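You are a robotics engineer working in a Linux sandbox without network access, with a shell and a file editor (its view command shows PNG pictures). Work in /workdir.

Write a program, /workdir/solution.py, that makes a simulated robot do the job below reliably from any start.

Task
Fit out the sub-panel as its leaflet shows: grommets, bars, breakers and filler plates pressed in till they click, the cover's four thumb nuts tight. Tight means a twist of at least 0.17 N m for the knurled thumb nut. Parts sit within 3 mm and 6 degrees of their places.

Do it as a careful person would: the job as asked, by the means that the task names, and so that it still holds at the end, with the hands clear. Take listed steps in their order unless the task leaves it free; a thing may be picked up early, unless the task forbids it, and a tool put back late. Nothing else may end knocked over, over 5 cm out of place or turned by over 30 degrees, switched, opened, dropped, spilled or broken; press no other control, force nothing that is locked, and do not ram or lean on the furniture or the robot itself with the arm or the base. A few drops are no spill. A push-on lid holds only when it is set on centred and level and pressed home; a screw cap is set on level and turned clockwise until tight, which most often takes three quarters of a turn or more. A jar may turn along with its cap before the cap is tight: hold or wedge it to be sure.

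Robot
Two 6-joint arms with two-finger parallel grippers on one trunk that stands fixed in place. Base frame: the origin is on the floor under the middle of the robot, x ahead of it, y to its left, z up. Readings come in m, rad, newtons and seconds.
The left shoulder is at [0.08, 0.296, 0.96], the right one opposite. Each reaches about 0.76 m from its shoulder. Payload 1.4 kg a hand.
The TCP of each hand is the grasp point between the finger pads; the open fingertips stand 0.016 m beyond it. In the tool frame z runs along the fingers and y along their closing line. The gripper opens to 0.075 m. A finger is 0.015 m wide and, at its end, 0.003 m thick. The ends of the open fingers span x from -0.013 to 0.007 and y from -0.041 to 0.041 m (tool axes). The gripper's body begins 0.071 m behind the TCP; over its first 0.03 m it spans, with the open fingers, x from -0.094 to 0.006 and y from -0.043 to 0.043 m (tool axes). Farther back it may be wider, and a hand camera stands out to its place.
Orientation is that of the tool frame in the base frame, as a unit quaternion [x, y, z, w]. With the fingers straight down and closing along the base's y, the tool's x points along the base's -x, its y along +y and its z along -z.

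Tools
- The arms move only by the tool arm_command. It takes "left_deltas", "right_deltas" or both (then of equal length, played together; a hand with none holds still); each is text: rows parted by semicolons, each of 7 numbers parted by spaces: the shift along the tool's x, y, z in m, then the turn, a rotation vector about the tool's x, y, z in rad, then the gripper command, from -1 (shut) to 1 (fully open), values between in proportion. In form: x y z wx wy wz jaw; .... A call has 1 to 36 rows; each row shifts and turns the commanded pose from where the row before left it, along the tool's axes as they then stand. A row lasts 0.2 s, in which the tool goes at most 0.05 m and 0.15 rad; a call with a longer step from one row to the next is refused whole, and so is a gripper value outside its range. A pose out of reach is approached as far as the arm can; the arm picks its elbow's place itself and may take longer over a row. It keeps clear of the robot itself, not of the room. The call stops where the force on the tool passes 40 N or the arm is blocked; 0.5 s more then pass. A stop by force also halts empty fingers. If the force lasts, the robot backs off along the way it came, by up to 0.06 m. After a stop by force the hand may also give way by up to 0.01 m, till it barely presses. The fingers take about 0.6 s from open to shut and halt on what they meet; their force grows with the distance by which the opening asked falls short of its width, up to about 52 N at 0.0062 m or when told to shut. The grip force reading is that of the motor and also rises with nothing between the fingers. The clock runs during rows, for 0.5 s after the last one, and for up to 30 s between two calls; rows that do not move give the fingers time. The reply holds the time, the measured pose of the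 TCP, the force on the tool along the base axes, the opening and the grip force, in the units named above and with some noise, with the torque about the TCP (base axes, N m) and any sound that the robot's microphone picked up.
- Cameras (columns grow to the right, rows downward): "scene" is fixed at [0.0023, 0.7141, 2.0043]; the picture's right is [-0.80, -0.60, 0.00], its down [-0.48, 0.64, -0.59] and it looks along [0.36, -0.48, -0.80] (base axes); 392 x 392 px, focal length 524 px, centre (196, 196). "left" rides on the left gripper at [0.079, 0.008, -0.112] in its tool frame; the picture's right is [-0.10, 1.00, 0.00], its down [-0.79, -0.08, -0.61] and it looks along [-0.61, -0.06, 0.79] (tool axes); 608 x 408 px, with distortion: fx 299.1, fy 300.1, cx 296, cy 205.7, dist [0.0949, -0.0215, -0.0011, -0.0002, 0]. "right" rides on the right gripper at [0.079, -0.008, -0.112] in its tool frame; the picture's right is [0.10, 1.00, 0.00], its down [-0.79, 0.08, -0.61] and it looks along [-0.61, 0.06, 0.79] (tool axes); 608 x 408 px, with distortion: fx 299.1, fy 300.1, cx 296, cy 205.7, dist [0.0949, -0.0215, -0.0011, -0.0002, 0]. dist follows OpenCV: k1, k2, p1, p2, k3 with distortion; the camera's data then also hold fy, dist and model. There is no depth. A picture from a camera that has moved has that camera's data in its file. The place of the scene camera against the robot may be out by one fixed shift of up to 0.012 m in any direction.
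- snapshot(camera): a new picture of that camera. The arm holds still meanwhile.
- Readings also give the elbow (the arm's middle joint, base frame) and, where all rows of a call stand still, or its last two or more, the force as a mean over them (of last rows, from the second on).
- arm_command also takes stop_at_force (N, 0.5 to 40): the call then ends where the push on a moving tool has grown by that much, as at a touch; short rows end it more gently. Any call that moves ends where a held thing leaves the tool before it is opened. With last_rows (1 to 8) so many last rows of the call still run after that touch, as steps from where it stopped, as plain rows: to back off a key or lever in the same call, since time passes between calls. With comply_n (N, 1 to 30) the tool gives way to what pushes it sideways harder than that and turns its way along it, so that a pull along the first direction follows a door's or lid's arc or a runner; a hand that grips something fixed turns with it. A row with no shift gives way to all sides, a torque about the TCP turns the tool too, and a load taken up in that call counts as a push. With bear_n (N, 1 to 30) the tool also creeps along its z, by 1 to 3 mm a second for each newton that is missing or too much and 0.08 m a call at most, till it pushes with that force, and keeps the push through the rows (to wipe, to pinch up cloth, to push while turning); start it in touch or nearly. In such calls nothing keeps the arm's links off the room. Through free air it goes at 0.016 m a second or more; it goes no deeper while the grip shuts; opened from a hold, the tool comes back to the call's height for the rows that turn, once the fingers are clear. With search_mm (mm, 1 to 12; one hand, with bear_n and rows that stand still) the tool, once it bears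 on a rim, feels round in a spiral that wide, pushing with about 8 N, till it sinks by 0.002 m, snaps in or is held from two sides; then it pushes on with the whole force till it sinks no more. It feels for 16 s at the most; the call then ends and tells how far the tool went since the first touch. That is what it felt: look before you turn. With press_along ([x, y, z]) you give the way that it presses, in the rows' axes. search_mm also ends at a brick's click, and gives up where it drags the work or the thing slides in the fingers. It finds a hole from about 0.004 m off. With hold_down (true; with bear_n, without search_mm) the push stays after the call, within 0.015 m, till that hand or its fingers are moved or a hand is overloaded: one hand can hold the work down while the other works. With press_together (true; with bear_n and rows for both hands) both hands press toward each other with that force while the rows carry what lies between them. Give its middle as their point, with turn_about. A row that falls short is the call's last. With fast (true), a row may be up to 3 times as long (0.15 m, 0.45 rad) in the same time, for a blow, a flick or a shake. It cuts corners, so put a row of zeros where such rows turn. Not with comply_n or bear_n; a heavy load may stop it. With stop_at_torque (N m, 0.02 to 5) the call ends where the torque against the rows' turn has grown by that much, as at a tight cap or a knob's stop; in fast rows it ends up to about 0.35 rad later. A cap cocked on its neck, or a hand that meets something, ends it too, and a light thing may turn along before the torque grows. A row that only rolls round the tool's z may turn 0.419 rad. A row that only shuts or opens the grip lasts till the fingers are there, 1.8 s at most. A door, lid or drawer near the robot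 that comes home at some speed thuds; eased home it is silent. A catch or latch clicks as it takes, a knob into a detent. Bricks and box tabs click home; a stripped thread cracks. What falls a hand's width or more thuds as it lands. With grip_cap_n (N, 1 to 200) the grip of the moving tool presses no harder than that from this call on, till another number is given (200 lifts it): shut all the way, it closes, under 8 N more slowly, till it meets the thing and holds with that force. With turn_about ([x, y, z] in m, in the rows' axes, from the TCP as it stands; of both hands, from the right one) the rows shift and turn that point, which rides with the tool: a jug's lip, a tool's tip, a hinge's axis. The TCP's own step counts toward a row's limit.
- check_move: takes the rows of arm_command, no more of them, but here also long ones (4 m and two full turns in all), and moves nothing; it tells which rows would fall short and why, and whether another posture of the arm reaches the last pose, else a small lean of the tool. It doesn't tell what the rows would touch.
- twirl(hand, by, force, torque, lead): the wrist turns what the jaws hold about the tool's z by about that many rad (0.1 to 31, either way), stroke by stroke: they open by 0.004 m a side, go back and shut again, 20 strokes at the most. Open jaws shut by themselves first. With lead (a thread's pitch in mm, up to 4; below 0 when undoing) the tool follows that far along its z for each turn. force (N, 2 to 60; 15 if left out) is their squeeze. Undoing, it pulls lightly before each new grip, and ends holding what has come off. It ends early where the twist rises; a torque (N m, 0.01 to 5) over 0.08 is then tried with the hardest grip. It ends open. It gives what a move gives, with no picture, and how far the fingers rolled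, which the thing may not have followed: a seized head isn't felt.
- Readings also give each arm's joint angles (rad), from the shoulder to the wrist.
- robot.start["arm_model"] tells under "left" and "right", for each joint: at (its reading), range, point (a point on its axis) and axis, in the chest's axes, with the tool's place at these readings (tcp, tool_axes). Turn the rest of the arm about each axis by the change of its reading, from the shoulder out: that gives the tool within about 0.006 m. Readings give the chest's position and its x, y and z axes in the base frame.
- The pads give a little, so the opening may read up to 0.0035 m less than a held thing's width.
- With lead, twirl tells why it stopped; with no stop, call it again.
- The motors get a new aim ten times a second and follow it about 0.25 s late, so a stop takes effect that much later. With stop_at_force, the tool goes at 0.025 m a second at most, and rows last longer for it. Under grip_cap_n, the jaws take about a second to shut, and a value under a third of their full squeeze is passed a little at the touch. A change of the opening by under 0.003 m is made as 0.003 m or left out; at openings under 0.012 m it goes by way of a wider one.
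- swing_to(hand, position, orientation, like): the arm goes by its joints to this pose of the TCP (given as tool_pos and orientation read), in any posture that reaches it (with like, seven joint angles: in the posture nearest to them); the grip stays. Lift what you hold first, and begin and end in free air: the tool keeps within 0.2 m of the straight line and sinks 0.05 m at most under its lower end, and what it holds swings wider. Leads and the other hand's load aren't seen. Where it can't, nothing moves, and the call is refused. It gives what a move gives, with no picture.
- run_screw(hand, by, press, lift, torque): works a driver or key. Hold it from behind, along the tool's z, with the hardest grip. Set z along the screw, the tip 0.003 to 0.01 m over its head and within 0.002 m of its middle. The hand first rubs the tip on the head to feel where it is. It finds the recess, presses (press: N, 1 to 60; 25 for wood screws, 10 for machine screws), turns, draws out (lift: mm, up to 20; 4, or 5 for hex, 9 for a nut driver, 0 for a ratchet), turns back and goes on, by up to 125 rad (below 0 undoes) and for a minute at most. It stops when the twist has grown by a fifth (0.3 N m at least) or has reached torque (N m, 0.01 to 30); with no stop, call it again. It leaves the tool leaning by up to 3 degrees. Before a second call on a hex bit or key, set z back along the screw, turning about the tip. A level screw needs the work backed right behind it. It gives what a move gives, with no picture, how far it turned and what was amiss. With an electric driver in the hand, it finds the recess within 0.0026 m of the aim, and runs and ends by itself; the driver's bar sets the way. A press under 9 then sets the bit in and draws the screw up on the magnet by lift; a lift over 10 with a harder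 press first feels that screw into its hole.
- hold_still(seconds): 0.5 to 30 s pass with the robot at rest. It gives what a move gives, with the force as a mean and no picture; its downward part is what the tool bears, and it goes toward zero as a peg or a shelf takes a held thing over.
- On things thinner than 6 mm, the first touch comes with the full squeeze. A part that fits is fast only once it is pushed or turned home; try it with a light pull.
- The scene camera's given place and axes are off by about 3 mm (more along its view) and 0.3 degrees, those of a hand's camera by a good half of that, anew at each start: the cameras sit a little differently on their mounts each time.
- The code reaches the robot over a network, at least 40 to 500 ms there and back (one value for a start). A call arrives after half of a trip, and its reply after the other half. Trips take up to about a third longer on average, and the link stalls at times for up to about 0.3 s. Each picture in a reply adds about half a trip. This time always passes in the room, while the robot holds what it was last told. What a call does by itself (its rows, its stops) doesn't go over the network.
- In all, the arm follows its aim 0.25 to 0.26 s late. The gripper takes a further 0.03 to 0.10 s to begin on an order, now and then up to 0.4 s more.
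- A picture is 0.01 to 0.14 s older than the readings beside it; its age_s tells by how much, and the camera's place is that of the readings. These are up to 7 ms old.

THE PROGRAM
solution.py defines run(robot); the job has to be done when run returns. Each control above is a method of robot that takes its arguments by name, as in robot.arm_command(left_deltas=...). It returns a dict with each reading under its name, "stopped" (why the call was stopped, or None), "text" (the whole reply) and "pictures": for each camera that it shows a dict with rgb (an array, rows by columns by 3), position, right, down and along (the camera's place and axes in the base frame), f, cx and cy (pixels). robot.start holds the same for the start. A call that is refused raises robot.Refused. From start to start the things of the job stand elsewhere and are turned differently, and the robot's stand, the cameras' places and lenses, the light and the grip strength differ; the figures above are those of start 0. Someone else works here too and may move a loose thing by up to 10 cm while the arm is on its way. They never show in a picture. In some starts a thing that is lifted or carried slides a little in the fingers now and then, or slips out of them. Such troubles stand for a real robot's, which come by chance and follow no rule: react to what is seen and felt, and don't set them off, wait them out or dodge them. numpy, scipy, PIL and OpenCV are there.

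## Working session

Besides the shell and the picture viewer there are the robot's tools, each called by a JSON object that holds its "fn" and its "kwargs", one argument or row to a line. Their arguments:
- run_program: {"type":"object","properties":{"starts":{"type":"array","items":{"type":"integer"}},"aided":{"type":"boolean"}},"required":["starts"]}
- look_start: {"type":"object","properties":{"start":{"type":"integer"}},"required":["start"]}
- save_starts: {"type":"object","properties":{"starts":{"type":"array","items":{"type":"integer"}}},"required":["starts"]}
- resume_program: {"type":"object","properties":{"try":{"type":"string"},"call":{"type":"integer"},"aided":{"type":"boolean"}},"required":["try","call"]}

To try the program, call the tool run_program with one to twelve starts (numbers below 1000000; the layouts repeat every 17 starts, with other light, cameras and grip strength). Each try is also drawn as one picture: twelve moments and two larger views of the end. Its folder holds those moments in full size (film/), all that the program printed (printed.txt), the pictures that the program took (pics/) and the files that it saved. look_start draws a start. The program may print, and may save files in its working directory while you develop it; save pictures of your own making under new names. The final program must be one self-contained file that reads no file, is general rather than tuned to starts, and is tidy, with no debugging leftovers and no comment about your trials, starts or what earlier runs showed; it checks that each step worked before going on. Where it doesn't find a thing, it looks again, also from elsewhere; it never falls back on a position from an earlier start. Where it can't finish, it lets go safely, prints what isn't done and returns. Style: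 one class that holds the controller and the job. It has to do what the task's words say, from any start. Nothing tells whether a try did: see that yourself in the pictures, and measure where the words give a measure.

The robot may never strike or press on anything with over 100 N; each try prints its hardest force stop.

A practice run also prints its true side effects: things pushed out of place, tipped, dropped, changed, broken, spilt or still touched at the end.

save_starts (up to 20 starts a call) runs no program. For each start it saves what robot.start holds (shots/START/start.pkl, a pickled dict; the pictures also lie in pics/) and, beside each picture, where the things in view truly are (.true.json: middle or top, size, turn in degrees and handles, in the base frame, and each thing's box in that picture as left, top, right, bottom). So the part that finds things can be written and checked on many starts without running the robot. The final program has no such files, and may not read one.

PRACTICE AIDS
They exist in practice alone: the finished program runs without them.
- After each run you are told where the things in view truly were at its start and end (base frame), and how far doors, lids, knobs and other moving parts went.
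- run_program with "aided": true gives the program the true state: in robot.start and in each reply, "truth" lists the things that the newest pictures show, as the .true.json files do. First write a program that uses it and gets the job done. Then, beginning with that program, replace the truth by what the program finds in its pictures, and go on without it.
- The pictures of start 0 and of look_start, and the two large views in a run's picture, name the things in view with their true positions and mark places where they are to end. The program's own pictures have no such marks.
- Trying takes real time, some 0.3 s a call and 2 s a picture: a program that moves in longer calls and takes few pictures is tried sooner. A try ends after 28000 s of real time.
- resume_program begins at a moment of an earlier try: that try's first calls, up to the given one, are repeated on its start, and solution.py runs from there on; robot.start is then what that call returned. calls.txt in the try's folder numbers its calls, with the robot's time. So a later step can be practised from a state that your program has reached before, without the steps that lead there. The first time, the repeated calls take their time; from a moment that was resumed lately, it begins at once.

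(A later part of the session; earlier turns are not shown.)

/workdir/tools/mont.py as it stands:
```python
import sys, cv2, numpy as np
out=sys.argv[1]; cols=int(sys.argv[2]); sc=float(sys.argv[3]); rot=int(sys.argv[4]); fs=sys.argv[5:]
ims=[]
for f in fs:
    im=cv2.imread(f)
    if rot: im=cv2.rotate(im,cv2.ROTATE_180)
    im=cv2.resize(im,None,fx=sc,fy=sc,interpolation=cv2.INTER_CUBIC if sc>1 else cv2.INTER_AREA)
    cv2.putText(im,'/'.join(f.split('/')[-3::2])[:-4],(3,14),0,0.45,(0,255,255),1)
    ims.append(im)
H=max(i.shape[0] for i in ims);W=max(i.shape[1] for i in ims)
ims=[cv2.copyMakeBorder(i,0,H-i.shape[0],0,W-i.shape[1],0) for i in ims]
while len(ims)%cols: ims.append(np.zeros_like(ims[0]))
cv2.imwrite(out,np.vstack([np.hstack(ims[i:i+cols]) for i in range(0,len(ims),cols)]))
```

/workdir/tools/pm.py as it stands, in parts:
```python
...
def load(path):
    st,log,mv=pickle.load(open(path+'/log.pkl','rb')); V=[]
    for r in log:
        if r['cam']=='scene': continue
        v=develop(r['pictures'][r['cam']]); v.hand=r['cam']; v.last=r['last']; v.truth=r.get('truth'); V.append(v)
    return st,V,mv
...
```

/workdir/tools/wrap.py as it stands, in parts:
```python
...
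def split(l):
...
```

View /workdir/v/m.png

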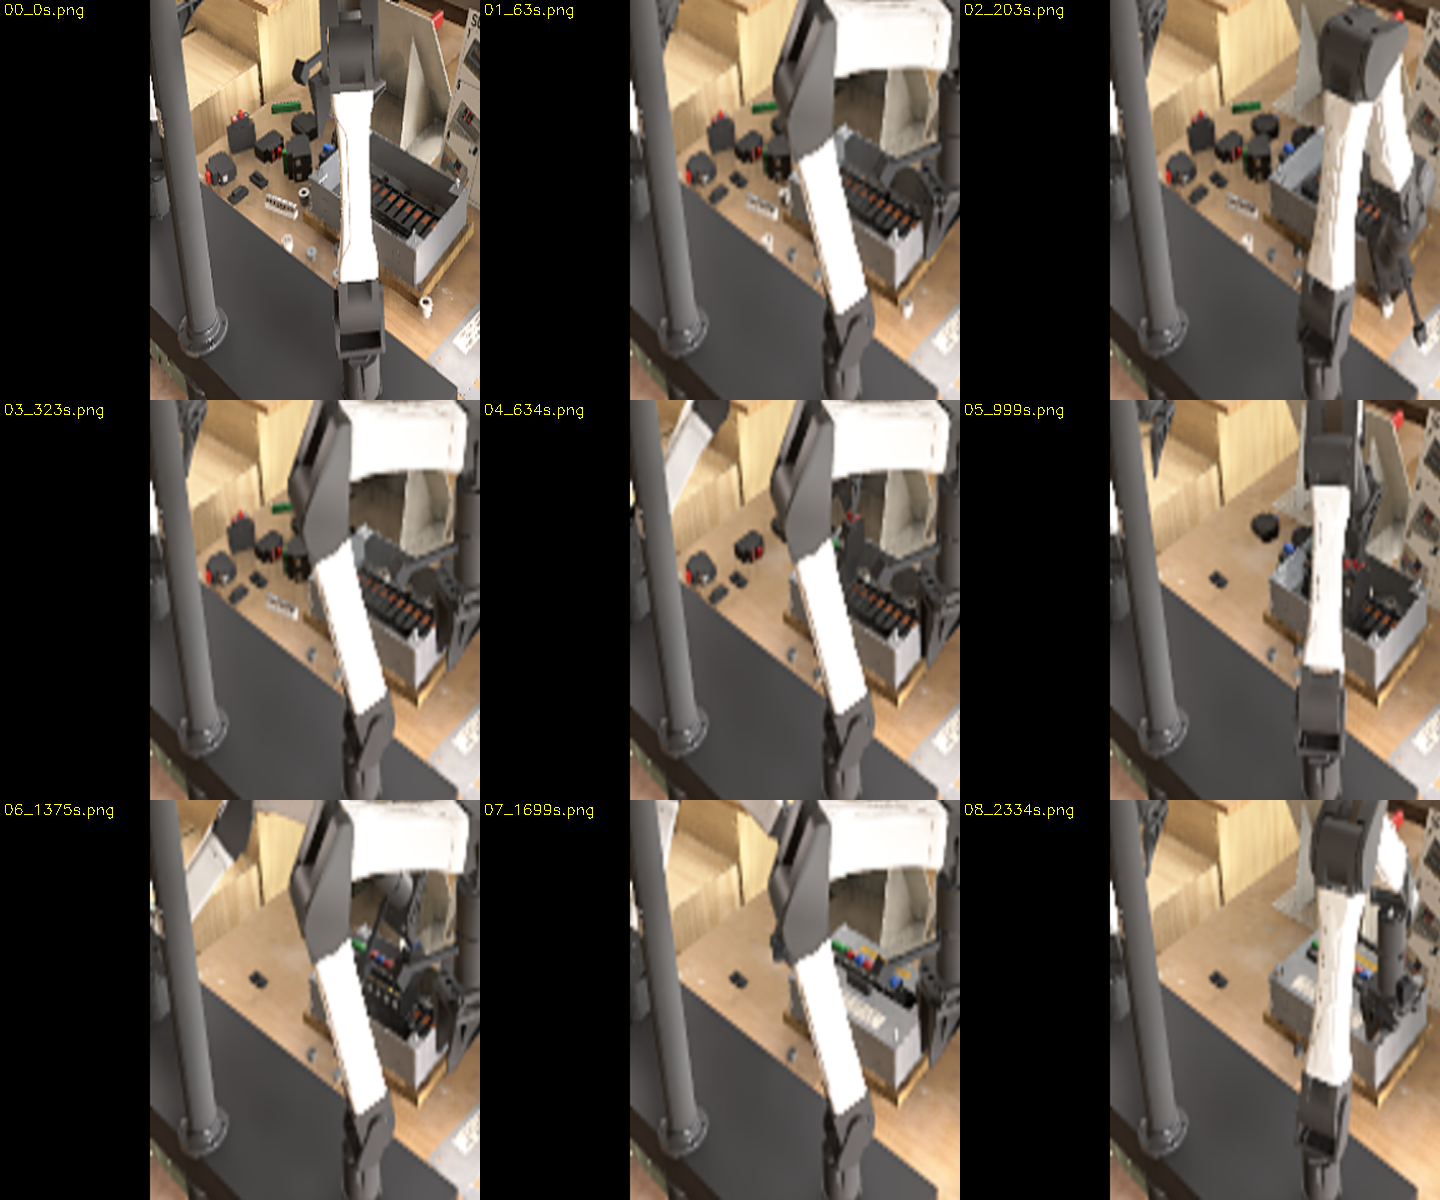

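```bash
cd /workdir; awk '$2>620 && $2<1000' runs/049_start212/calls.txt | awk '{printf "%s:%s:%s ", $1,$2,substr($4,1,4)}'; echo;  python3 - <<'EOF'
import glob,json,re
fs=sorted(glob.glob('runs/049_start212/pics/*.png'),key=lambda f:int(re.findall(r'/(\d+)_',f)[-1]))[3:]
calls=[l.split() for l in open('runs/049_start212/calls.txt')]
sn=[c for c in calls if c[3]=='snapshot']
print(len(fs),len(sn))
for f,c in zip(fs,sn):
    if 620<float(c[1])<1000:
        j=json.load(open(f[:-3]+'json')); print(c[0],c[1],f.split('/')[-1], [round(x,3) for x in j['position']], [round(x,2) for x in j['along']])
EOF
```

```text
310:621.0:arm_ 311:622.3:arm_ 312:623.3:arm_ 313:624.9:arm_ 314:624.9:snap 315:630.6:arm_ 316:630.7:snap 317:633.5:arm_ 318:634.2:arm_ 319:635.6:arm_ 320:637.0:arm_ 321:637.0:snap 322:639.3:arm_ 323:640.0:arm_ 324:642.8:arm_ 325:644.4:arm_ 326:645.2:arm_ 327:646.0:arm_ 328:647.4:arm_ 329:648.1:arm_ 330:648.9:arm_ 331:649.8:arm_ 332:651.1:arm_ 333:651.9:arm_ 334:652.7:arm_ 335:654.0:arm_ 336:655.4:arm_ 337:656.8:arm_ 338:657.9:arm_ 339:665.3:arm_ 340:669.8:arm_ 341:674.6:arm_ 342:675.6:arm_ 343:677.4:arm_ 344:682.6:arm_ 345:682.6:snap 346:685.2:arm_ 347:686.6:arm_ 348:687.4:arm_ 349:688.2:arm_ 350:689.5:arm_ 351:690.3:arm_ 352:692.1:arm_ 353:693.6:arm_ 354:695.4:arm_ 355:695.5:snap 356:700.5:arm_ 357:701.5:arm_ 358:708.0:arm_ 359:708.1:snap 360:709.6:arm_ 361:711.0:arm_ 362:711.9:arm_ 363:712.9:arm_ 364:714.9:arm_ 365:718.9:arm_ 366:718.9:snap 367:725.5:arm_ 368:725.5:snap 369:728.0:arm_ 370:728.8:arm_ 371:730.1:arm_ 372:731.9:arm_ 373:732.6:arm_ 374:732.7:snap 375:734.4:arm_ 376:736.0:arm_ 377:736.7:arm_ 378:737.5:arm_ 379:739.1:arm_ 380:740.4:arm_ 381:741.8:arm_ 382:743.2:arm_ 383:744.3:arm_ 384:751.7:arm_ 385:753.3:arm_ 386:753.3:snap 387:756.4:arm_ 388:757.1:arm_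 389:757.9:arm_ 390:759.4:arm_ 391:760.8:arm_ 392:761.6:arm_ 393:762.3:arm_ 394:763.1:arm_ 395:764.3:arm_ 396:771.6:arm_ 397:773.2:arm_ 398:773.3:snap 399:778.2:arm_ 400:779.0:arm_ 401:780.5:arm_ 402:781.3:arm_ 403:782.9:arm_ 404:784.5:arm_ 405:785.3:arm_ 406:786.9:arm_ 407:788.2:arm_ 408:789.4:arm_ 409:796.9:arm_ 410:801.4:arm_ 411:806.2:arm_ 412:807.1:arm_ 413:808.7:arm_ 414:814.2:arm_ 415:817.4:arm_ 416:817.5:snap 417:819.3:arm_ 418:820.7:arm_ 419:822.5:arm_ 420:824.0:arm_ 421:825.7:arm_ 422:825.8:snap 423:828.2:arm_ 424:829.0:swin 425:829.8:swin 426:832.1:arm_ 427:832.1:snap 428:835.9:arm_ 429:841.8:arm_ 430:841.9:snap 431:844.2:arm_ 432:844.3:snap 433:860.2:arm_ 434:864.5:arm_ 435:864.6:snap 436:871.0:arm_ 437:871.0:snap 438:879.6:arm_ 439:880.8:arm_ 440:880.8:snap 441:895.2:arm_ 442:895.2:snap 443:902.4:arm_ 444:902.5:snap 445:906.6:arm_ 446:906.6:snap 447:917.8:arm_ 448:917.8:snap 449:923.0:arm_ 450:923.1:snap 451:931.1:arm_ 452:931.8:arm_ 453:931.9:snap 454:948.7:arm_ 455:948.7:snap 456:951.1:arm_ 457:952.5:arm_ 458:954.2:arm_ 459:955.7:arm_ 460:957.5:arm_ 461:957.5:snap 462:962.6:arm_ 463:963.6:arm_ 464:970.2:arm_ 465:970.2:snap 466:971.8:arm_ 467:973.1:arm_ 468:973.9:arm_ 469:974.9:arm_ 470:975.9:arm_ 471:977.6:arm_ 472:981.4:arm_ 473:981.4:snap 474:988.0:arm_ 475:988.0:snap 476:990.4:arm_ 477:991.2:arm_ 478:992.8:arm_ 479:993.6:arm_ 480:994.3:arm_ 481:995.1:arm_ 482:995.1:snap 483:996.6:arm_ 484:998.8:arm_ 485:999.5:arm_ 
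255 255
314 624.9 353_left.png [0.351, 0.349, 0.919] [-0.09, -0.87, -0.48]
316 630.7 355_left.png [0.365, 0.046, 1.021] [0.87, -0.08, -0.48]
321 637.0 361_left.png [0.366, 0.04, 1.003] [0.88, -0.08, -0.48]
345 682.6 386_left.png [0.24, 0.411, 0.878] [0.98, -0.12, -0.16]
355 695.5 396_left.png [0.277, 0.409, 0.815] [0.98, -0.11, -0.19]
359 708.1 401_right.png [0.356, -0.171, 0.981] [-0.55, 0.83, 0.07]
366 718.9 408_right.png [0.36, -0.152, 0.962] [-0.55, 0.83, 0.06]
368 725.5 410_right.png [0.365, -0.028, 0.962] [0.87, 0.07, -0.49]
374 732.7 416_right.png [0.368, -0.024, 0.942] [0.88, 0.06, -0.47]
386 753.3 429_right.png [0.362, -0.024, 0.943] [0.86, 0.07, -0.5]
398 773.3 441_right.png [0.366, -0.022, 0.95] [0.84, 0.07, -0.55]
416 817.5 460_left.png [0.158, 0.478, 0.931] [0.79, -0.23, -0.57]
422 825.8 466_left.png [0.171, 0.47, 0.873] [0.78, -0.23, -0.58]
427 832.1 471_left.png [0.204, 0.407, 0.927] [0.6, -0.7, -0.38]
430 841.9 475_right.png [0.23, 0.1, 0.92] [0.29, 0.92, -0.28]
432 844.3 477_right.png [0.216, 0.111, 0.917] [0.83, 0.49, -0.27]
435 864.6 480_left.png [0.172, 0.372, 0.935] [0.71, -0.44, -0.56]
437 871.0 482_left.png [0.203, 0.217, 0.94] [0.35, 0.72, -0.6]
440 880.8 485_left.png [0.302, 0.36, 0.964] [-0.24, -0.56, -0.79]
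442 895.2 488_left.png [0.189, 0.506, 0.88] [0.41, -0.88, -0.22]
444 902.5 490_left.png [0.238, 0.188, 0.977] [0.41, 0.69, -0.6]
446 906.6 492_left.png [0.262, 0.286, 1.012] [0.31, 0.05, -0.95]
448 917.8 494_left.png [0.292, 0.346, 0.986] [-0.3, -0.67, -0.68]
450 923.1 496_left.png [0.203, 0.142, 0.995] [0.25, 0.63, -0.73]
453 931.9 499_left.png [0.323, 0.222, 0.99] [-0.72, -0.09, -0.69]
455 948.7 502_left.png [0.202, 0.488, 0.907] [0.37, -0.83, -0.42]
461 957.5 508_left.png [0.212, 0.462, 0.85] [0.38, -0.83, -0.41]
465 970.2 512_right.png [0.349, -0.17, 0.975] [-0.54, 0.84, 0.08]
473 981.4 520_right.png [0.355, -0.15, 0.957] [-0.54, 0.84, 0.08]
475 988.0 522_right.png [0.363, -0.05, 1.001] [0.87, 0.07, -0.48]
482 995.1 529_right.png [0.369, -0.053, 0.984] [0.87, 0.06, -0.48]
```

```bash
cd /workdir; P=runs/049_start212/pics; python3 tools/mont.py v/m.png 3 0.8 1 $P/460_left.png $P/466_left.png $P/471_left.png $P/475_right.png $P/477_right.png $P/480_left.png $P/482_left.png $P/485_left.png $P/488_left.png
```

```text
(no output)
```

View /workdir/v/m.png

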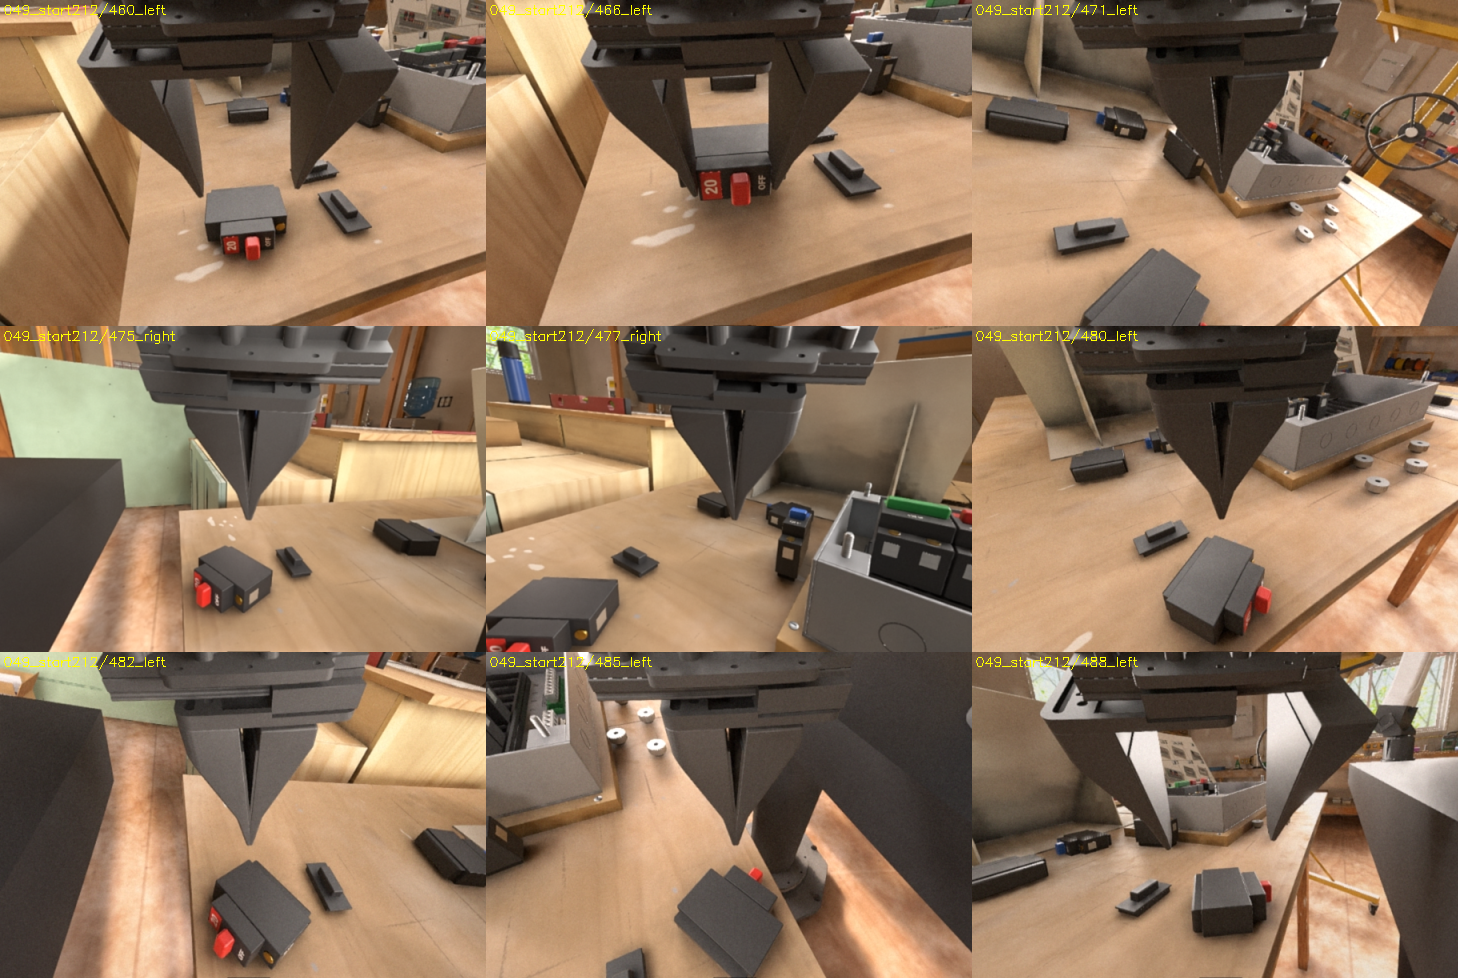

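```bash
cd /workdir; cat src/f_motion.py
```

```text
    # ------------------------------------------------------------ moving

    def hear(self, reply):
        self.reading = reply
        self.clicked |= 'snap' in reply.get('heard', '')
        for hand in self.hands:
            self.read(hand)
        odd = {k: v for k, v in self.reading.items() if not k.startswith(('left_', 'right_', 'chest', 'left joints', 'right joints', 'stops so', 'head')) and k not in ('time', 'text', 'pictures', 'truth') and v}  #dbg
        if odd: log('   reply:', odd.get('stopped', '')[:70], odd.get('heard', ''), [k for k in odd if not k.startswith(('stopped', 'heard'))] or '')  #dbg

    def command(self, hand, rows, **options):
        text = ';'.join(' '.join(f'{v:.6f}' for v in (*row, hand.jaw)) for row in rows)
        self.hear(self.robot.arm_command(**{hand.name + '_deltas': text}, **options))
        short = [text for key, text in self.reading.items() if 'out of reach' in key]
        if self.reading['stopped'] or short:
            for each in self.hands if self.reading['stopped'] else [hand]:
                each.aim, each.astray, each.strain = each.q + each.bias, True, np.zeros(6)
        if self.reading['stopped'] or short and np.abs(rows).max() > 1e-6:
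            raise Setback(self.reading['stopped'] or short[0])

    def send(self, hand, aims, **options):
        """Command a list of postures, one a row unless that is too long a step."""
        aims = np.vstack([hand.aim, np.clip(aims, *(hand.arm.limits + (0.02, -0.02)).T)])
        while (rows := self.rows(hand, aims, 0.048, 0.146)).max() > 1:
            aims = np.vstack([aims[0], *(np.linspace(a, b, 2 + int(n))[1:] for a, b, n in zip(aims, aims[1:], rows))])
        for i in range(1, len(aims), 36):
            poses = forward(hand.arm, np.vstack([hand.aim, aims[i:i + 36]]))
            self.command(hand, twist(inv(poses[:-1]) @ poses[1:]), **options)
            hand.aim = aims[i:i + 36][-1]
            self.check_hold(hand)

    @staticmethod
    def rows(hand, postures, shift, turn):
        """How many rows of this size it takes from each posture to the next."""
        poses = forward(hand.arm, postures)
        moves = twist(inv(poses[:-1]) @ poses[1:])
        return np.maximum(norm(moves[:, :3]) / shift, norm(moves[:, 3:]) / turn)

    def glide(self, hand, postures, step=0.04, **options):
        """Aim through these postures, easing in and out; after a long way, give the links time to catch up."""
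        knots = np.vstack([hand.aim, postures])
        fine = np.vstack([np.linspace(a, b, 12, endpoint=False) for a, b in zip(knots, knots[1:])] + [knots[-1]])
        swing = np.abs(np.diff(fine[:, :3], axis=0)).max(1)
        rows = np.r_[0, np.cumsum(np.maximum(self.rows(hand, fine, step, min(0.13, 5 * step)), swing / 0.11) + 1e-9)]
        count = int(np.ceil(rows[-1])) + (2 if rows[-1] > 1 else 0)
        pace = np.minimum(np.minimum(np.arange(count), np.arange(count)[::-1]) + 0.7, 2.2)
        times = np.cumsum(np.r_[pace, np.zeros(min(5, int(swing.sum() / 0.1)))]) / pace.sum() * rows[-1]
        self.send(hand, np.array([np.interp(times, rows, column) for column in fine.T]).T, **options)

    def set_jaw(self, hand, width, **options):
        hand.jaw = float(np.clip(2 * width / FULL_OPENING - 1, -1, 1))
        self.send(hand, [hand.aim], **options)

    def snapshot(self, hand):
        return self.view_of(hand, self.robot.snapshot(camera=hand.name)['pictures'][hand.name])

    @staticmethod
    def rates(hand, q, point=(0, 0, 0)):
        """Shift of a point of the tool, and its turn, per turn of each joint (base axes)."""
        F = link_frames(hand.arm, q)
        axes = np.array([F[j][:3, AXES[j]] for j in range(6)])
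        return np.c_[np.cross(axes, put(F[6], point) - np.array([T[:3, 3] for T in F[:6]])), axes].T

    @staticmethod
    def friction(hand, q):
        """How far each joint's aim has to lead before it moves."""
        return STICTION * (1, 2 * norm(forward(hand.arm, q)[:2, 3] - hand.arm.links[0, :2]), 1, 1, 1, 1)

    def move(self, hand, postures, step=0.04, free=True, **options):
        """Bring the readings along these postures, allowing for the joints' friction; in free air, learn their sag."""
        knots = np.vstack([hand.q - hand.strain, postures])
        way, friction = np.tanh(np.diff(knots, axis=0) / 0.0015), self.friction(hand, knots[-1])
        hand.strain = np.zeros(6)
        self.glide(hand, knots + hand.bias + friction * np.vstack([way[:1], way]), step, **options)
        if norm(hand.force) > 18:
            self.send(hand, [hand.q + hand.bias / 2])
            raise Setback('the hand has met something')
        if free and norm(hand.force) < 11:
            lag = hand.aim - hand.q
            hand.bias += 0.5 * (lag - friction * way[-1] - hand.bias) * (np.abs(knots[-1] - knots[-2]) > 0.0015)
            hand.bias = hand.bias.clip(lag - friction - 0.004, lag + friction + 0.004).clip(-0.035, 0.035)

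    def slide(self, hand, T, step=0.012, free=True):
        """Take the tool to T in a straight line."""
        here = self.tool(hand)
        way = twist(inv(here) @ T)
        shares = np.linspace(0, 1, 2 + int(norm(way[:3]) / 0.02 + norm(way[3:]) / 0.1))[1:, None]
        self.move(hand, self.joints(hand, here @ untwist(shares * way)), step, free)

    def miss(self, hand, T, point=PAD):
        return put(self.tool(hand), point) - put(T, point)

    def correct(self, hand, T, point, spare=0.002, free=True):
        """One step toward T that leaves small errors of height and turn alone, since chasing them only adds jitter."""
        here, miss = self.tool(hand), self.miss(hand, T, point)
        turn, pivot = twist(T @ inv(here))[3:], put(here, point)
        shift = miss.clip(-spare, spare) * UP - miss
        self.slide(hand, frame(pivot + shift, turn - turn.clip(-0.008, 0.008)) @ frame(-pivot) @ here, 0.006, free)

    def settle(self, hand, T, within=0.001, point=PAD, tries=8, spare=0.002):
        """Correct till a point of the tool is where it should be; gives how far it stays off."""
        trace = []  #dbg
        for _ in range(tries):
            miss = self.miss(hand, T, point)
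            trace.append(f'{norm(miss[:2]) * 1000:.1f}/{miss[Z] * 1000:.0f}')  #dbg
            if norm(miss[:2]) < within and abs(miss[Z]) < spare:
                break
            self.correct(hand, T, point, spare / 2)
        log('   settle', *trace, (self.miss(hand, T, point) * 1000).round(1))  #dbg
        return norm(self.miss(hand, T, point))

    def press(self, hand, T, forces, point):
        """Push with these forces, one a row, at a point of the tool that is kept over its place at T."""
        q = self.joints(hand, lifted(T, self.miss(hand, T, point)[Z]))
        push = forces @ self.rates(hand, q, point)[:3] / SPRINGS
        self.send(hand, q + hand.bias + (1 + FLEX) * push + self.friction(hand, q) * np.tanh(push / 0.004))
        hand.strain = FLEX * push[-1]

    def way_out(self, hand, T):
        """Poses on the roomiest straight way from T: where the hand first comes clear of things, and a little farther."""
        angles, lengths = np.radians(np.arange(-80, 81, 16)), np.arange(0.005, 0.1, 0.005)
        ways = np.vstack([UP, np.c_[np.sin(angles), 0 * angles, -np.cos(angles)] @ T[:3, :3].T])
        tools = frame(ways[:, None] * lengths[:, None]) @ T
        postures = self.joints(hand, tools.reshape(-1, 4, 4))
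        room = self.room_along(hand, postures).clip(max=0.009)
        room = np.minimum(room, (slack(hand.arm, postures) - 0.03) / 3).reshape(len(ways), -1)
        ends = (room >= room.max(1, keepdims=True) - 0.001).argmax(1)
        merit = [np.r_[r[:end + 1], np.full(8, r[end])][:8].mean() + r[:end + 1].min() / 2 - 0.02 * lengths[end]
                 for r, end in zip(room, ends)]
        k = np.argmax(merit + (0.03 if hand.held else 0.0008) * ways[:, Z] - 0.0008 * ways @ T[:3, Z])
        farther = ends[k] + np.cumprod(room[k, ends[k] + 1:ends[k] + 4] > room[k, ends[k]] - 0.002).sum()
        return tools[k, ends[k]], tools[k, farther]

    def raised(self, hand, T, height):
        """The posture at a height over T, or as high as the arm can go there."""
        postures = self.joints(hand, lifted(T, np.linspace(height, 0, 9)))
        return postures[np.minimum(slack(hand.arm, postures), 0.03).argmax()]

    def withdraw(self, hand):
        if hand.astray:
            self.regain(hand)
        self.slide(hand, self.way_out(hand, self.tool(hand))[1])

    def reach(self, hand, T, within=0.005):
        """Bring the hand in among the parts; False if it does not get there."""
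        near, far = self.way_out(hand, T)
        if norm(self.miss(hand, far)) > 0.03:
            self.travel(hand, self.joints(hand, far))
        for _ in range(2):
            self.slide(hand, near)
            if self.settle(hand, near, 0.0015) < within:
                self.slide(hand, T)
                return self.settle(hand, T, 0.0013, tries=4) < within
            self.regain(hand, 0.003)
        return False

    def regain(self, hand, rise=0.0):
        """After a halt the commanded pose is not known exactly: command one outright."""
        T = lifted(forward(hand.arm, hand.q + hand.bias), rise)
        if slack(hand.arm, inverse(hand.arm, T)) < 0.02:
            T = forward(hand.arm, hand.q + 0.1 * (self.home(hand) - hand.q))
        try:
            self.hear(self.robot.swing_to(hand=hand.name, position=T[:3, 3].tolist(),
                                          like=self.reading[hand.name + '_joint angles'],
                                          orientation=Rotation.from_matrix(T[:3, :3]).as_quat().tolist()))
        except self.robot.Refused as refusal:
            log('   regain refused', refusal)  #dbg
            return
        hand.astray = bool(self.reading['stopped'])
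        hand.aim = hand.q + hand.bias if hand.astray else inverse(hand.arm, T)
        log('   regain', ((hand.aim - hand.q) * 1000).round(), self.reading['stopped'])  #dbg

    @staticmethod
    def limb_room(hand, postures, things):
        frames = link_frames(hand.arm, postures)
        points = np.concatenate([put(frames[j], pts) for j, pts in LIMB_POINTS.items()], -2)
        return gaps(things, points, 0.07).min(-1) - 0.038

    def arm_room(self, hand, postures, things, widths):
        """The room between an arm and some things. The robot goes by its readings to keep clear of its own trunk."""
        room = np.minimum(hand_room(things, self.tool(hand, postures), widths), self.limb_room(hand, postures, things))
        return np.minimum(room, hand_room([(TRUNK, np.eye(4))], forward(hand.arm, postures + hand.bias), widths) - 0.002)

    def room_along(self, hand, postures):
        """The room that the arm and what it holds have at each posture."""
        tools, things = self.tool(hand, postures), self.obstacles(hand.held) + self.arm_shapes(self.other(hand))
        room = self.arm_room(hand, postures, things, max(hand.width, (hand.jaw + 1) / 2 * FULL_OPENING))
        if hand.held:
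            room = np.minimum(room, gaps(things, put(tools @ inv(hand.grip.tool), hand.held.kind.skin)).min(-1))
        bulk = gaps([(BULK, self.tool(self.other(hand)))], put(tools, BULK_POINTS), 0.1).min(-1) - 0.06
        return np.minimum(room, np.maximum(bulk, bulk / 10 + 0.004))

    def ways(self, hand, start, goal):
        """Lists of postures that lead from a start to a goal, the simplest first."""
        rise, home = np.array([0, -0.12, 0, 0.12, 0, 0]), self.home(hand)
        for via in ([], [np.r_[goal[0], home[1:]]], [home]):
            for a, b in ((0, 0), (1, 1), (2, 1), (1, 2), (2, 2), (3, 3), (4, 4)):
                yield [start + a * rise, *via, goal + b * rise, goal]
        for spread in np.linspace(0.1, 0.5, 40):
            shares = self.random.uniform(0, 0.6, (2, 6))
            yield [*(start, goal) + shares * (home - (start, goal)) + self.random.normal(0, spread / 2, (2, 6)), goal]

    def load_spots(self, hand, postures):
        return put(self.tool(hand, postures) @ inv(hand.grip.tool), hand.held.kind.middle)

    def straying(self, hand, knots):
        """How much nearer to the table's edge a held part comes along these postures than it has to."""
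        if not hand.held:
            return 0
        inside = self.inside(self.load_spots(hand, np.vstack([between(knots, 0.1), knots[-1]])))
        return max(0, (np.linspace(inside[0], inside[-1], len(inside)).clip(max=0.1) - inside).max() - 0.02)

    def straightened(self, hand, knots):
        """Much the same postures, but with the held part over the straight line between its first and last place."""
        path = np.vstack([between(knots, 0.25), knots[-1]])
        spots, run = self.load_spots(hand, path), np.cumsum(norm(np.diff(path, axis=0, prepend=path[:1])))
        shifts = (spots[0] + np.outer(run / run[-1], spots[-1] - spots[0]) - spots) * (1, 1, 0)
        return np.vstack([path[0], self.joints(hand, frame(shifts) @ self.tool(hand, path))[1:-1], path[-1]])

    def rate_way(self, hand, knots, ends):
        """By how much a way is clear, given the room at its ends, and whether it at least touches nothing."""
        knots = np.vstack([knots[0], np.clip(knots[1:], *(hand.arm.limits + (0.03, -0.03)).T)])
        path = between(knots, 0.03)
        needs = [0.13 * np.abs(path - q).max(1) + 0.8 * end - 0.001 for q, end in zip(knots[[0, -1]], ends)]
        need = np.min(needs, 0).clip(max=0.013)
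        room = np.minimum(self.room_along(hand, path), (slack(hand.arm, path) + 0.1) / 5)
        clear = bool((room - need.clip(max=0.002)).min() > -0.001)
        margin = min((room - need).min(), 0.0001) - min(self.straying(hand, knots) / 40, 0.004) - 0.005 * (not clear)
        return NS(margin=margin, postures=knots[1:][norm(np.diff(knots, axis=0)) > 0], clear=clear)

    def best_way(self, hand, start, goal):
        """The simplest way that is clear and keeps a held part over the table."""
        ends, best = np.minimum(self.room_along(hand, np.array([start, goal])), 0.016), NS(margin=-1)
        for count, way in enumerate(self.ways(hand, start, goal)):
            options = [np.vstack([start, way])]
            if self.straying(hand, options[0]):
                options.append(self.straightened(hand, options[0]))
            best = max([best] + [self.rate_way(hand, knots, ends) for knots in options], key=lambda way: way.margin)
            if best.margin > -0.0001 * max(0, count - 20):
                break
        log(f'   travel {hand.name} way {count} room {best.margin * 1000:.0f} knots {len(best.postures)} ends', (ends * 1000).round())  #dbg
        return best

    def escape(self, hand, q):
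        """Postures that wind from a tight spot up into the open.

        A tree of small steps grows where it is roomy, high and new."""
        pads, steps, parents, uses = self.tool(hand, q[None]) @ frame(PAD), np.zeros((1, 6)), np.array([-1]), np.zeros(1)
        postures, rooms, scale = q[None], self.room_along(hand, q[None]), np.repeat([0.004, 0.03], 3)
        for _ in range(120):
            heights = pads[:, Z, 3] - TABLE_Z
            if ((heights > 0.14) & (rooms > 0.012)).any():
                way = [np.argmax((heights > 0.14) & (rooms > 0.012))]
                while parents[way[0]] >= 0:
                    way.insert(0, parents[way[0]])
                log(f'   escape {len(way)} of {len(pads)} room {rooms[way[1:]].min(initial=1) * 1000:.1f}')  #dbg
                return np.vstack([q, (postures[way[:-1]] + postures[way[1:]]) / 2])
            cells = np.unique(np.round(twist(pads @ inv(pads[0])) / scale / 4), axis=0, return_inverse=True)[1].ravel()
            odds = np.exp(25 * heights + 250 * rooms.clip(max=0.013)) / np.bincount(cells)[cells] / (1 + uses) ** 2
            stems = self.random.choice(len(pads), 150, p=odds / odds.sum())
            np.add.at(uses, stems, 0.2)
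            tries = (0.8 * steps[stems] + self.random.normal(0, 0.8, (150, 6))).clip(-2, 2)
            tried = self.joints(hand, pads[stems] @ untwist(tries * scale) @ frame(-PAD))
            room = np.minimum(self.room_along(hand, tried), (slack(hand.arm, tried) - 0.02) / 3)
            good = room > np.minimum(rooms[stems] - 0.0002, 0.003)
            good &= room > min(rooms[0], 0.003) - 0.0006
            pads, steps, parents, uses, postures, rooms = (np.concatenate([old, new[good]]) for old, new in zip(
                (pads, steps, parents, uses, postures, rooms),
                (self.tool(hand, tried) @ frame(PAD), tries, stems, 0 * room, tried, room)))
        raise NoRoom('there is no clear way')

    def travel(self, hand, goal):
        """Go to a posture by the simplest way that is clear."""
        if hand.astray:
            self.regain(hand)
        if self.room_along(hand, hand.q[None])[0] < 0.005:
            self.withdraw(hand)
        if self.room_along(hand, goal[None])[0] < -0.002:
            raise NoRoom('there is no room for the hand')
        way = self.best_way(hand, hand.q, goal)
        legs = [(way.postures, 0.04)] * way.clear
        if way.margin < -0.007 or not way.clear:
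            with suppress(NoRoom):
                out, back = self.escape(hand, hand.q), self.escape(hand, goal)
                way = self.best_way(hand, out[-1], back[-1])
                legs = [(out[1:], 0.008), (way.postures, 0.04), (back[-2::-1], 0.008)] if way.clear else legs
        if not legs:
            raise NoRoom('there is no clear way')
        for postures, step in legs:
            if len(postures):
                self.move(hand, postures, step)

    def home(self, hand):
        return self.joints(hand, aimed((0.2, 0.38 * hand.side, 1.0), 0.5 * hand.side, 0))

    def rest(self, hand):
        if np.abs(hand.q - self.home(hand)).max() > 0.1:
            self.travel(hand, self.home(hand))
```

```bash
cd /workdir
for s in 211 215; do cat runs/049_start$s/printed.txt; ls runs/049_start$s/pics/*.png | sed 's/.*\///' | sort -n | tail -4 | tr '\n' ' '; done; python3 tools/mont.py v/m.png 3 0.8 1 $(for s in 211 215; do ls runs/049_start$s/pics/*.png | sed 's/.*\///' | sort -n | tail -3 | sed "s|^|runs/049_start$s/pics/|"; done); cat src/k_run.py
```

```text
The panel is fitted out.
1604_right.png 1613_right.png 1615_right.png 1625_right.png The panel is fitted out.
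1368_right.png 1380_right.png 1382_right.png 1388_right.png 
    # ------------------------------------------------------------ the job

    def recover(self):
        """After a setback: get the hands free and under control."""
        for hand in self.hands:
            if not hand.held and hand.jaw == -1 and hand.width > 0.004:
                self.set_jaw(hand, hand.width + 0.012)
            if hand.astray:
                self.regain(hand, 0.01)
            with suppress(Setback):
                self.check_hold(hand)
        if all(hand.held for hand in self.hands):
            self.let_go(self.hands[0], 0.012)
            self.withdraw(self.hands[0])

    def look_again(self, kind, widely):
        """Look for what was lost. If no part of a kind can be had time and again, doubt what is known of the loose ones."""
        if self.losses():
            self.search(3, [lost.spot for lost in self.losses()])
            widely &= self.missing(kind) > 0 or self.mishaps > 2
        if not widely:
            return
        family = next(family for family in FAMILIES if kind in family)
        doubted = [part for part in self.loose() if self.mishaps > (1 if part.kind in family else 3)]
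        self.parts = [part for part in self.parts if not any(part is other for other in doubted)]
        try:
            self.search(8 if self.mishaps == 1 else 12)
        finally:
            for part in doubted:
                if part.kind is not kind and self.missing(part.kind) and not self.taken(part):
                    self.parts.append(part)

    def start_afresh(self, hand):
        """Lay the held part down. If it would not go into its seat, its pose may have been misjudged: find it anew."""
        part = hand.held
        self.put_down(hand)
        if self.failures:
            self.forget(part)
            self.look_again(part.kind, False)

    def step(self, task):
        """One try at a step of the leaflet; True if it is done."""
        nut = next((part for part in self.parts if part.fitted
                    and norm((part.pose - self.panel @ task.seat)[:3, 3]) < 0.005), None)
        if task.kind.name == 'thumb nut' and nut:
            return self.wind(nut)
        if task.kind.name == 'neutral bar':
            self.gather()
        hand, seat = self.bring(task)
        checkpoint(self, 'brought')  #dbg
        if {'thumb nut': self.start_nut, 'cover': self.lay_cover}.get(task.kind.name, self.push_home)(hand, seat):
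            return task.kind.name != 'thumb nut' or self.step(task)
        self.failures.append(self.panel @ seat @ hand.grip.tool)
        return False

    def do(self, task):
        """Try a step of the leaflet in ever more different ways; True if it is done."""
        trouble, self.failures = None, []
        for self.mishaps in range(7):
            try:
                if self.mishaps:
                    self.recover()
                    self.look_again(task.kind, isinstance(trouble, NoWay))
                if self.holder() and self.mishaps in (2, 5):
                    self.start_afresh(self.holder())
                trouble = None
                if self.step(task):
                    return True
                log('FAILED', task.place)  #dbg
            except self.troubles as setback:
                log('SETBACK', task.place, setback)  #dbg
                trouble = setback
        return False

    def prepare(self):
        """Survey the table, from other places if that fails; False if the panel is not found."""
        for attempt in range(3):
            with suppress(*self.troubles):
                self.survey(attempt)
                return True
        return False

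    def clear_away(self):
        """Lay down what is still held and take the hands out of the way."""
        for hand in self.hands * 3:
            with suppress(*self.troubles):
                self.recover()
                if hand.held:
                    self.put_down(hand)
                self.rest(hand)

    def work(self):
        """Follow the leaflet as far as it goes; gives the steps that are not done."""
        undone = list(LEAFLET)
        if self.prepare():
            while undone and self.do(undone[0]):
                undone.pop(0)
            self.clear_away()
        return undone


def run(robot):
    undone = [f'{task.kind.name} ({task.place})' for task in Job(robot).work()]
    print('Not done: ' + ', '.join(undone) if undone else 'The panel is fitted out.')
```

View /workdir/v/m.png

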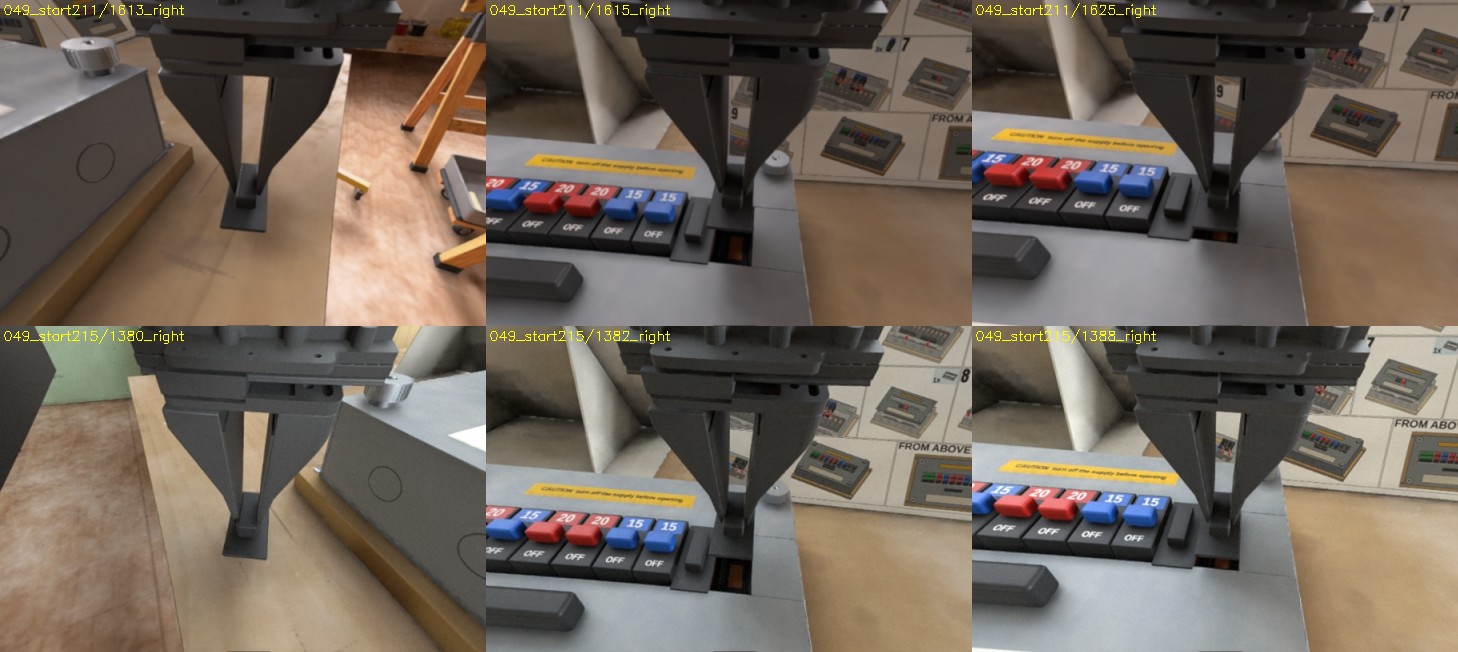

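```bash
cd /workdir; cmp solution.py solution_final_049.py; df -h . | tail -1
```

```text
/dev/vda        252G   17G   65G  21% /
```

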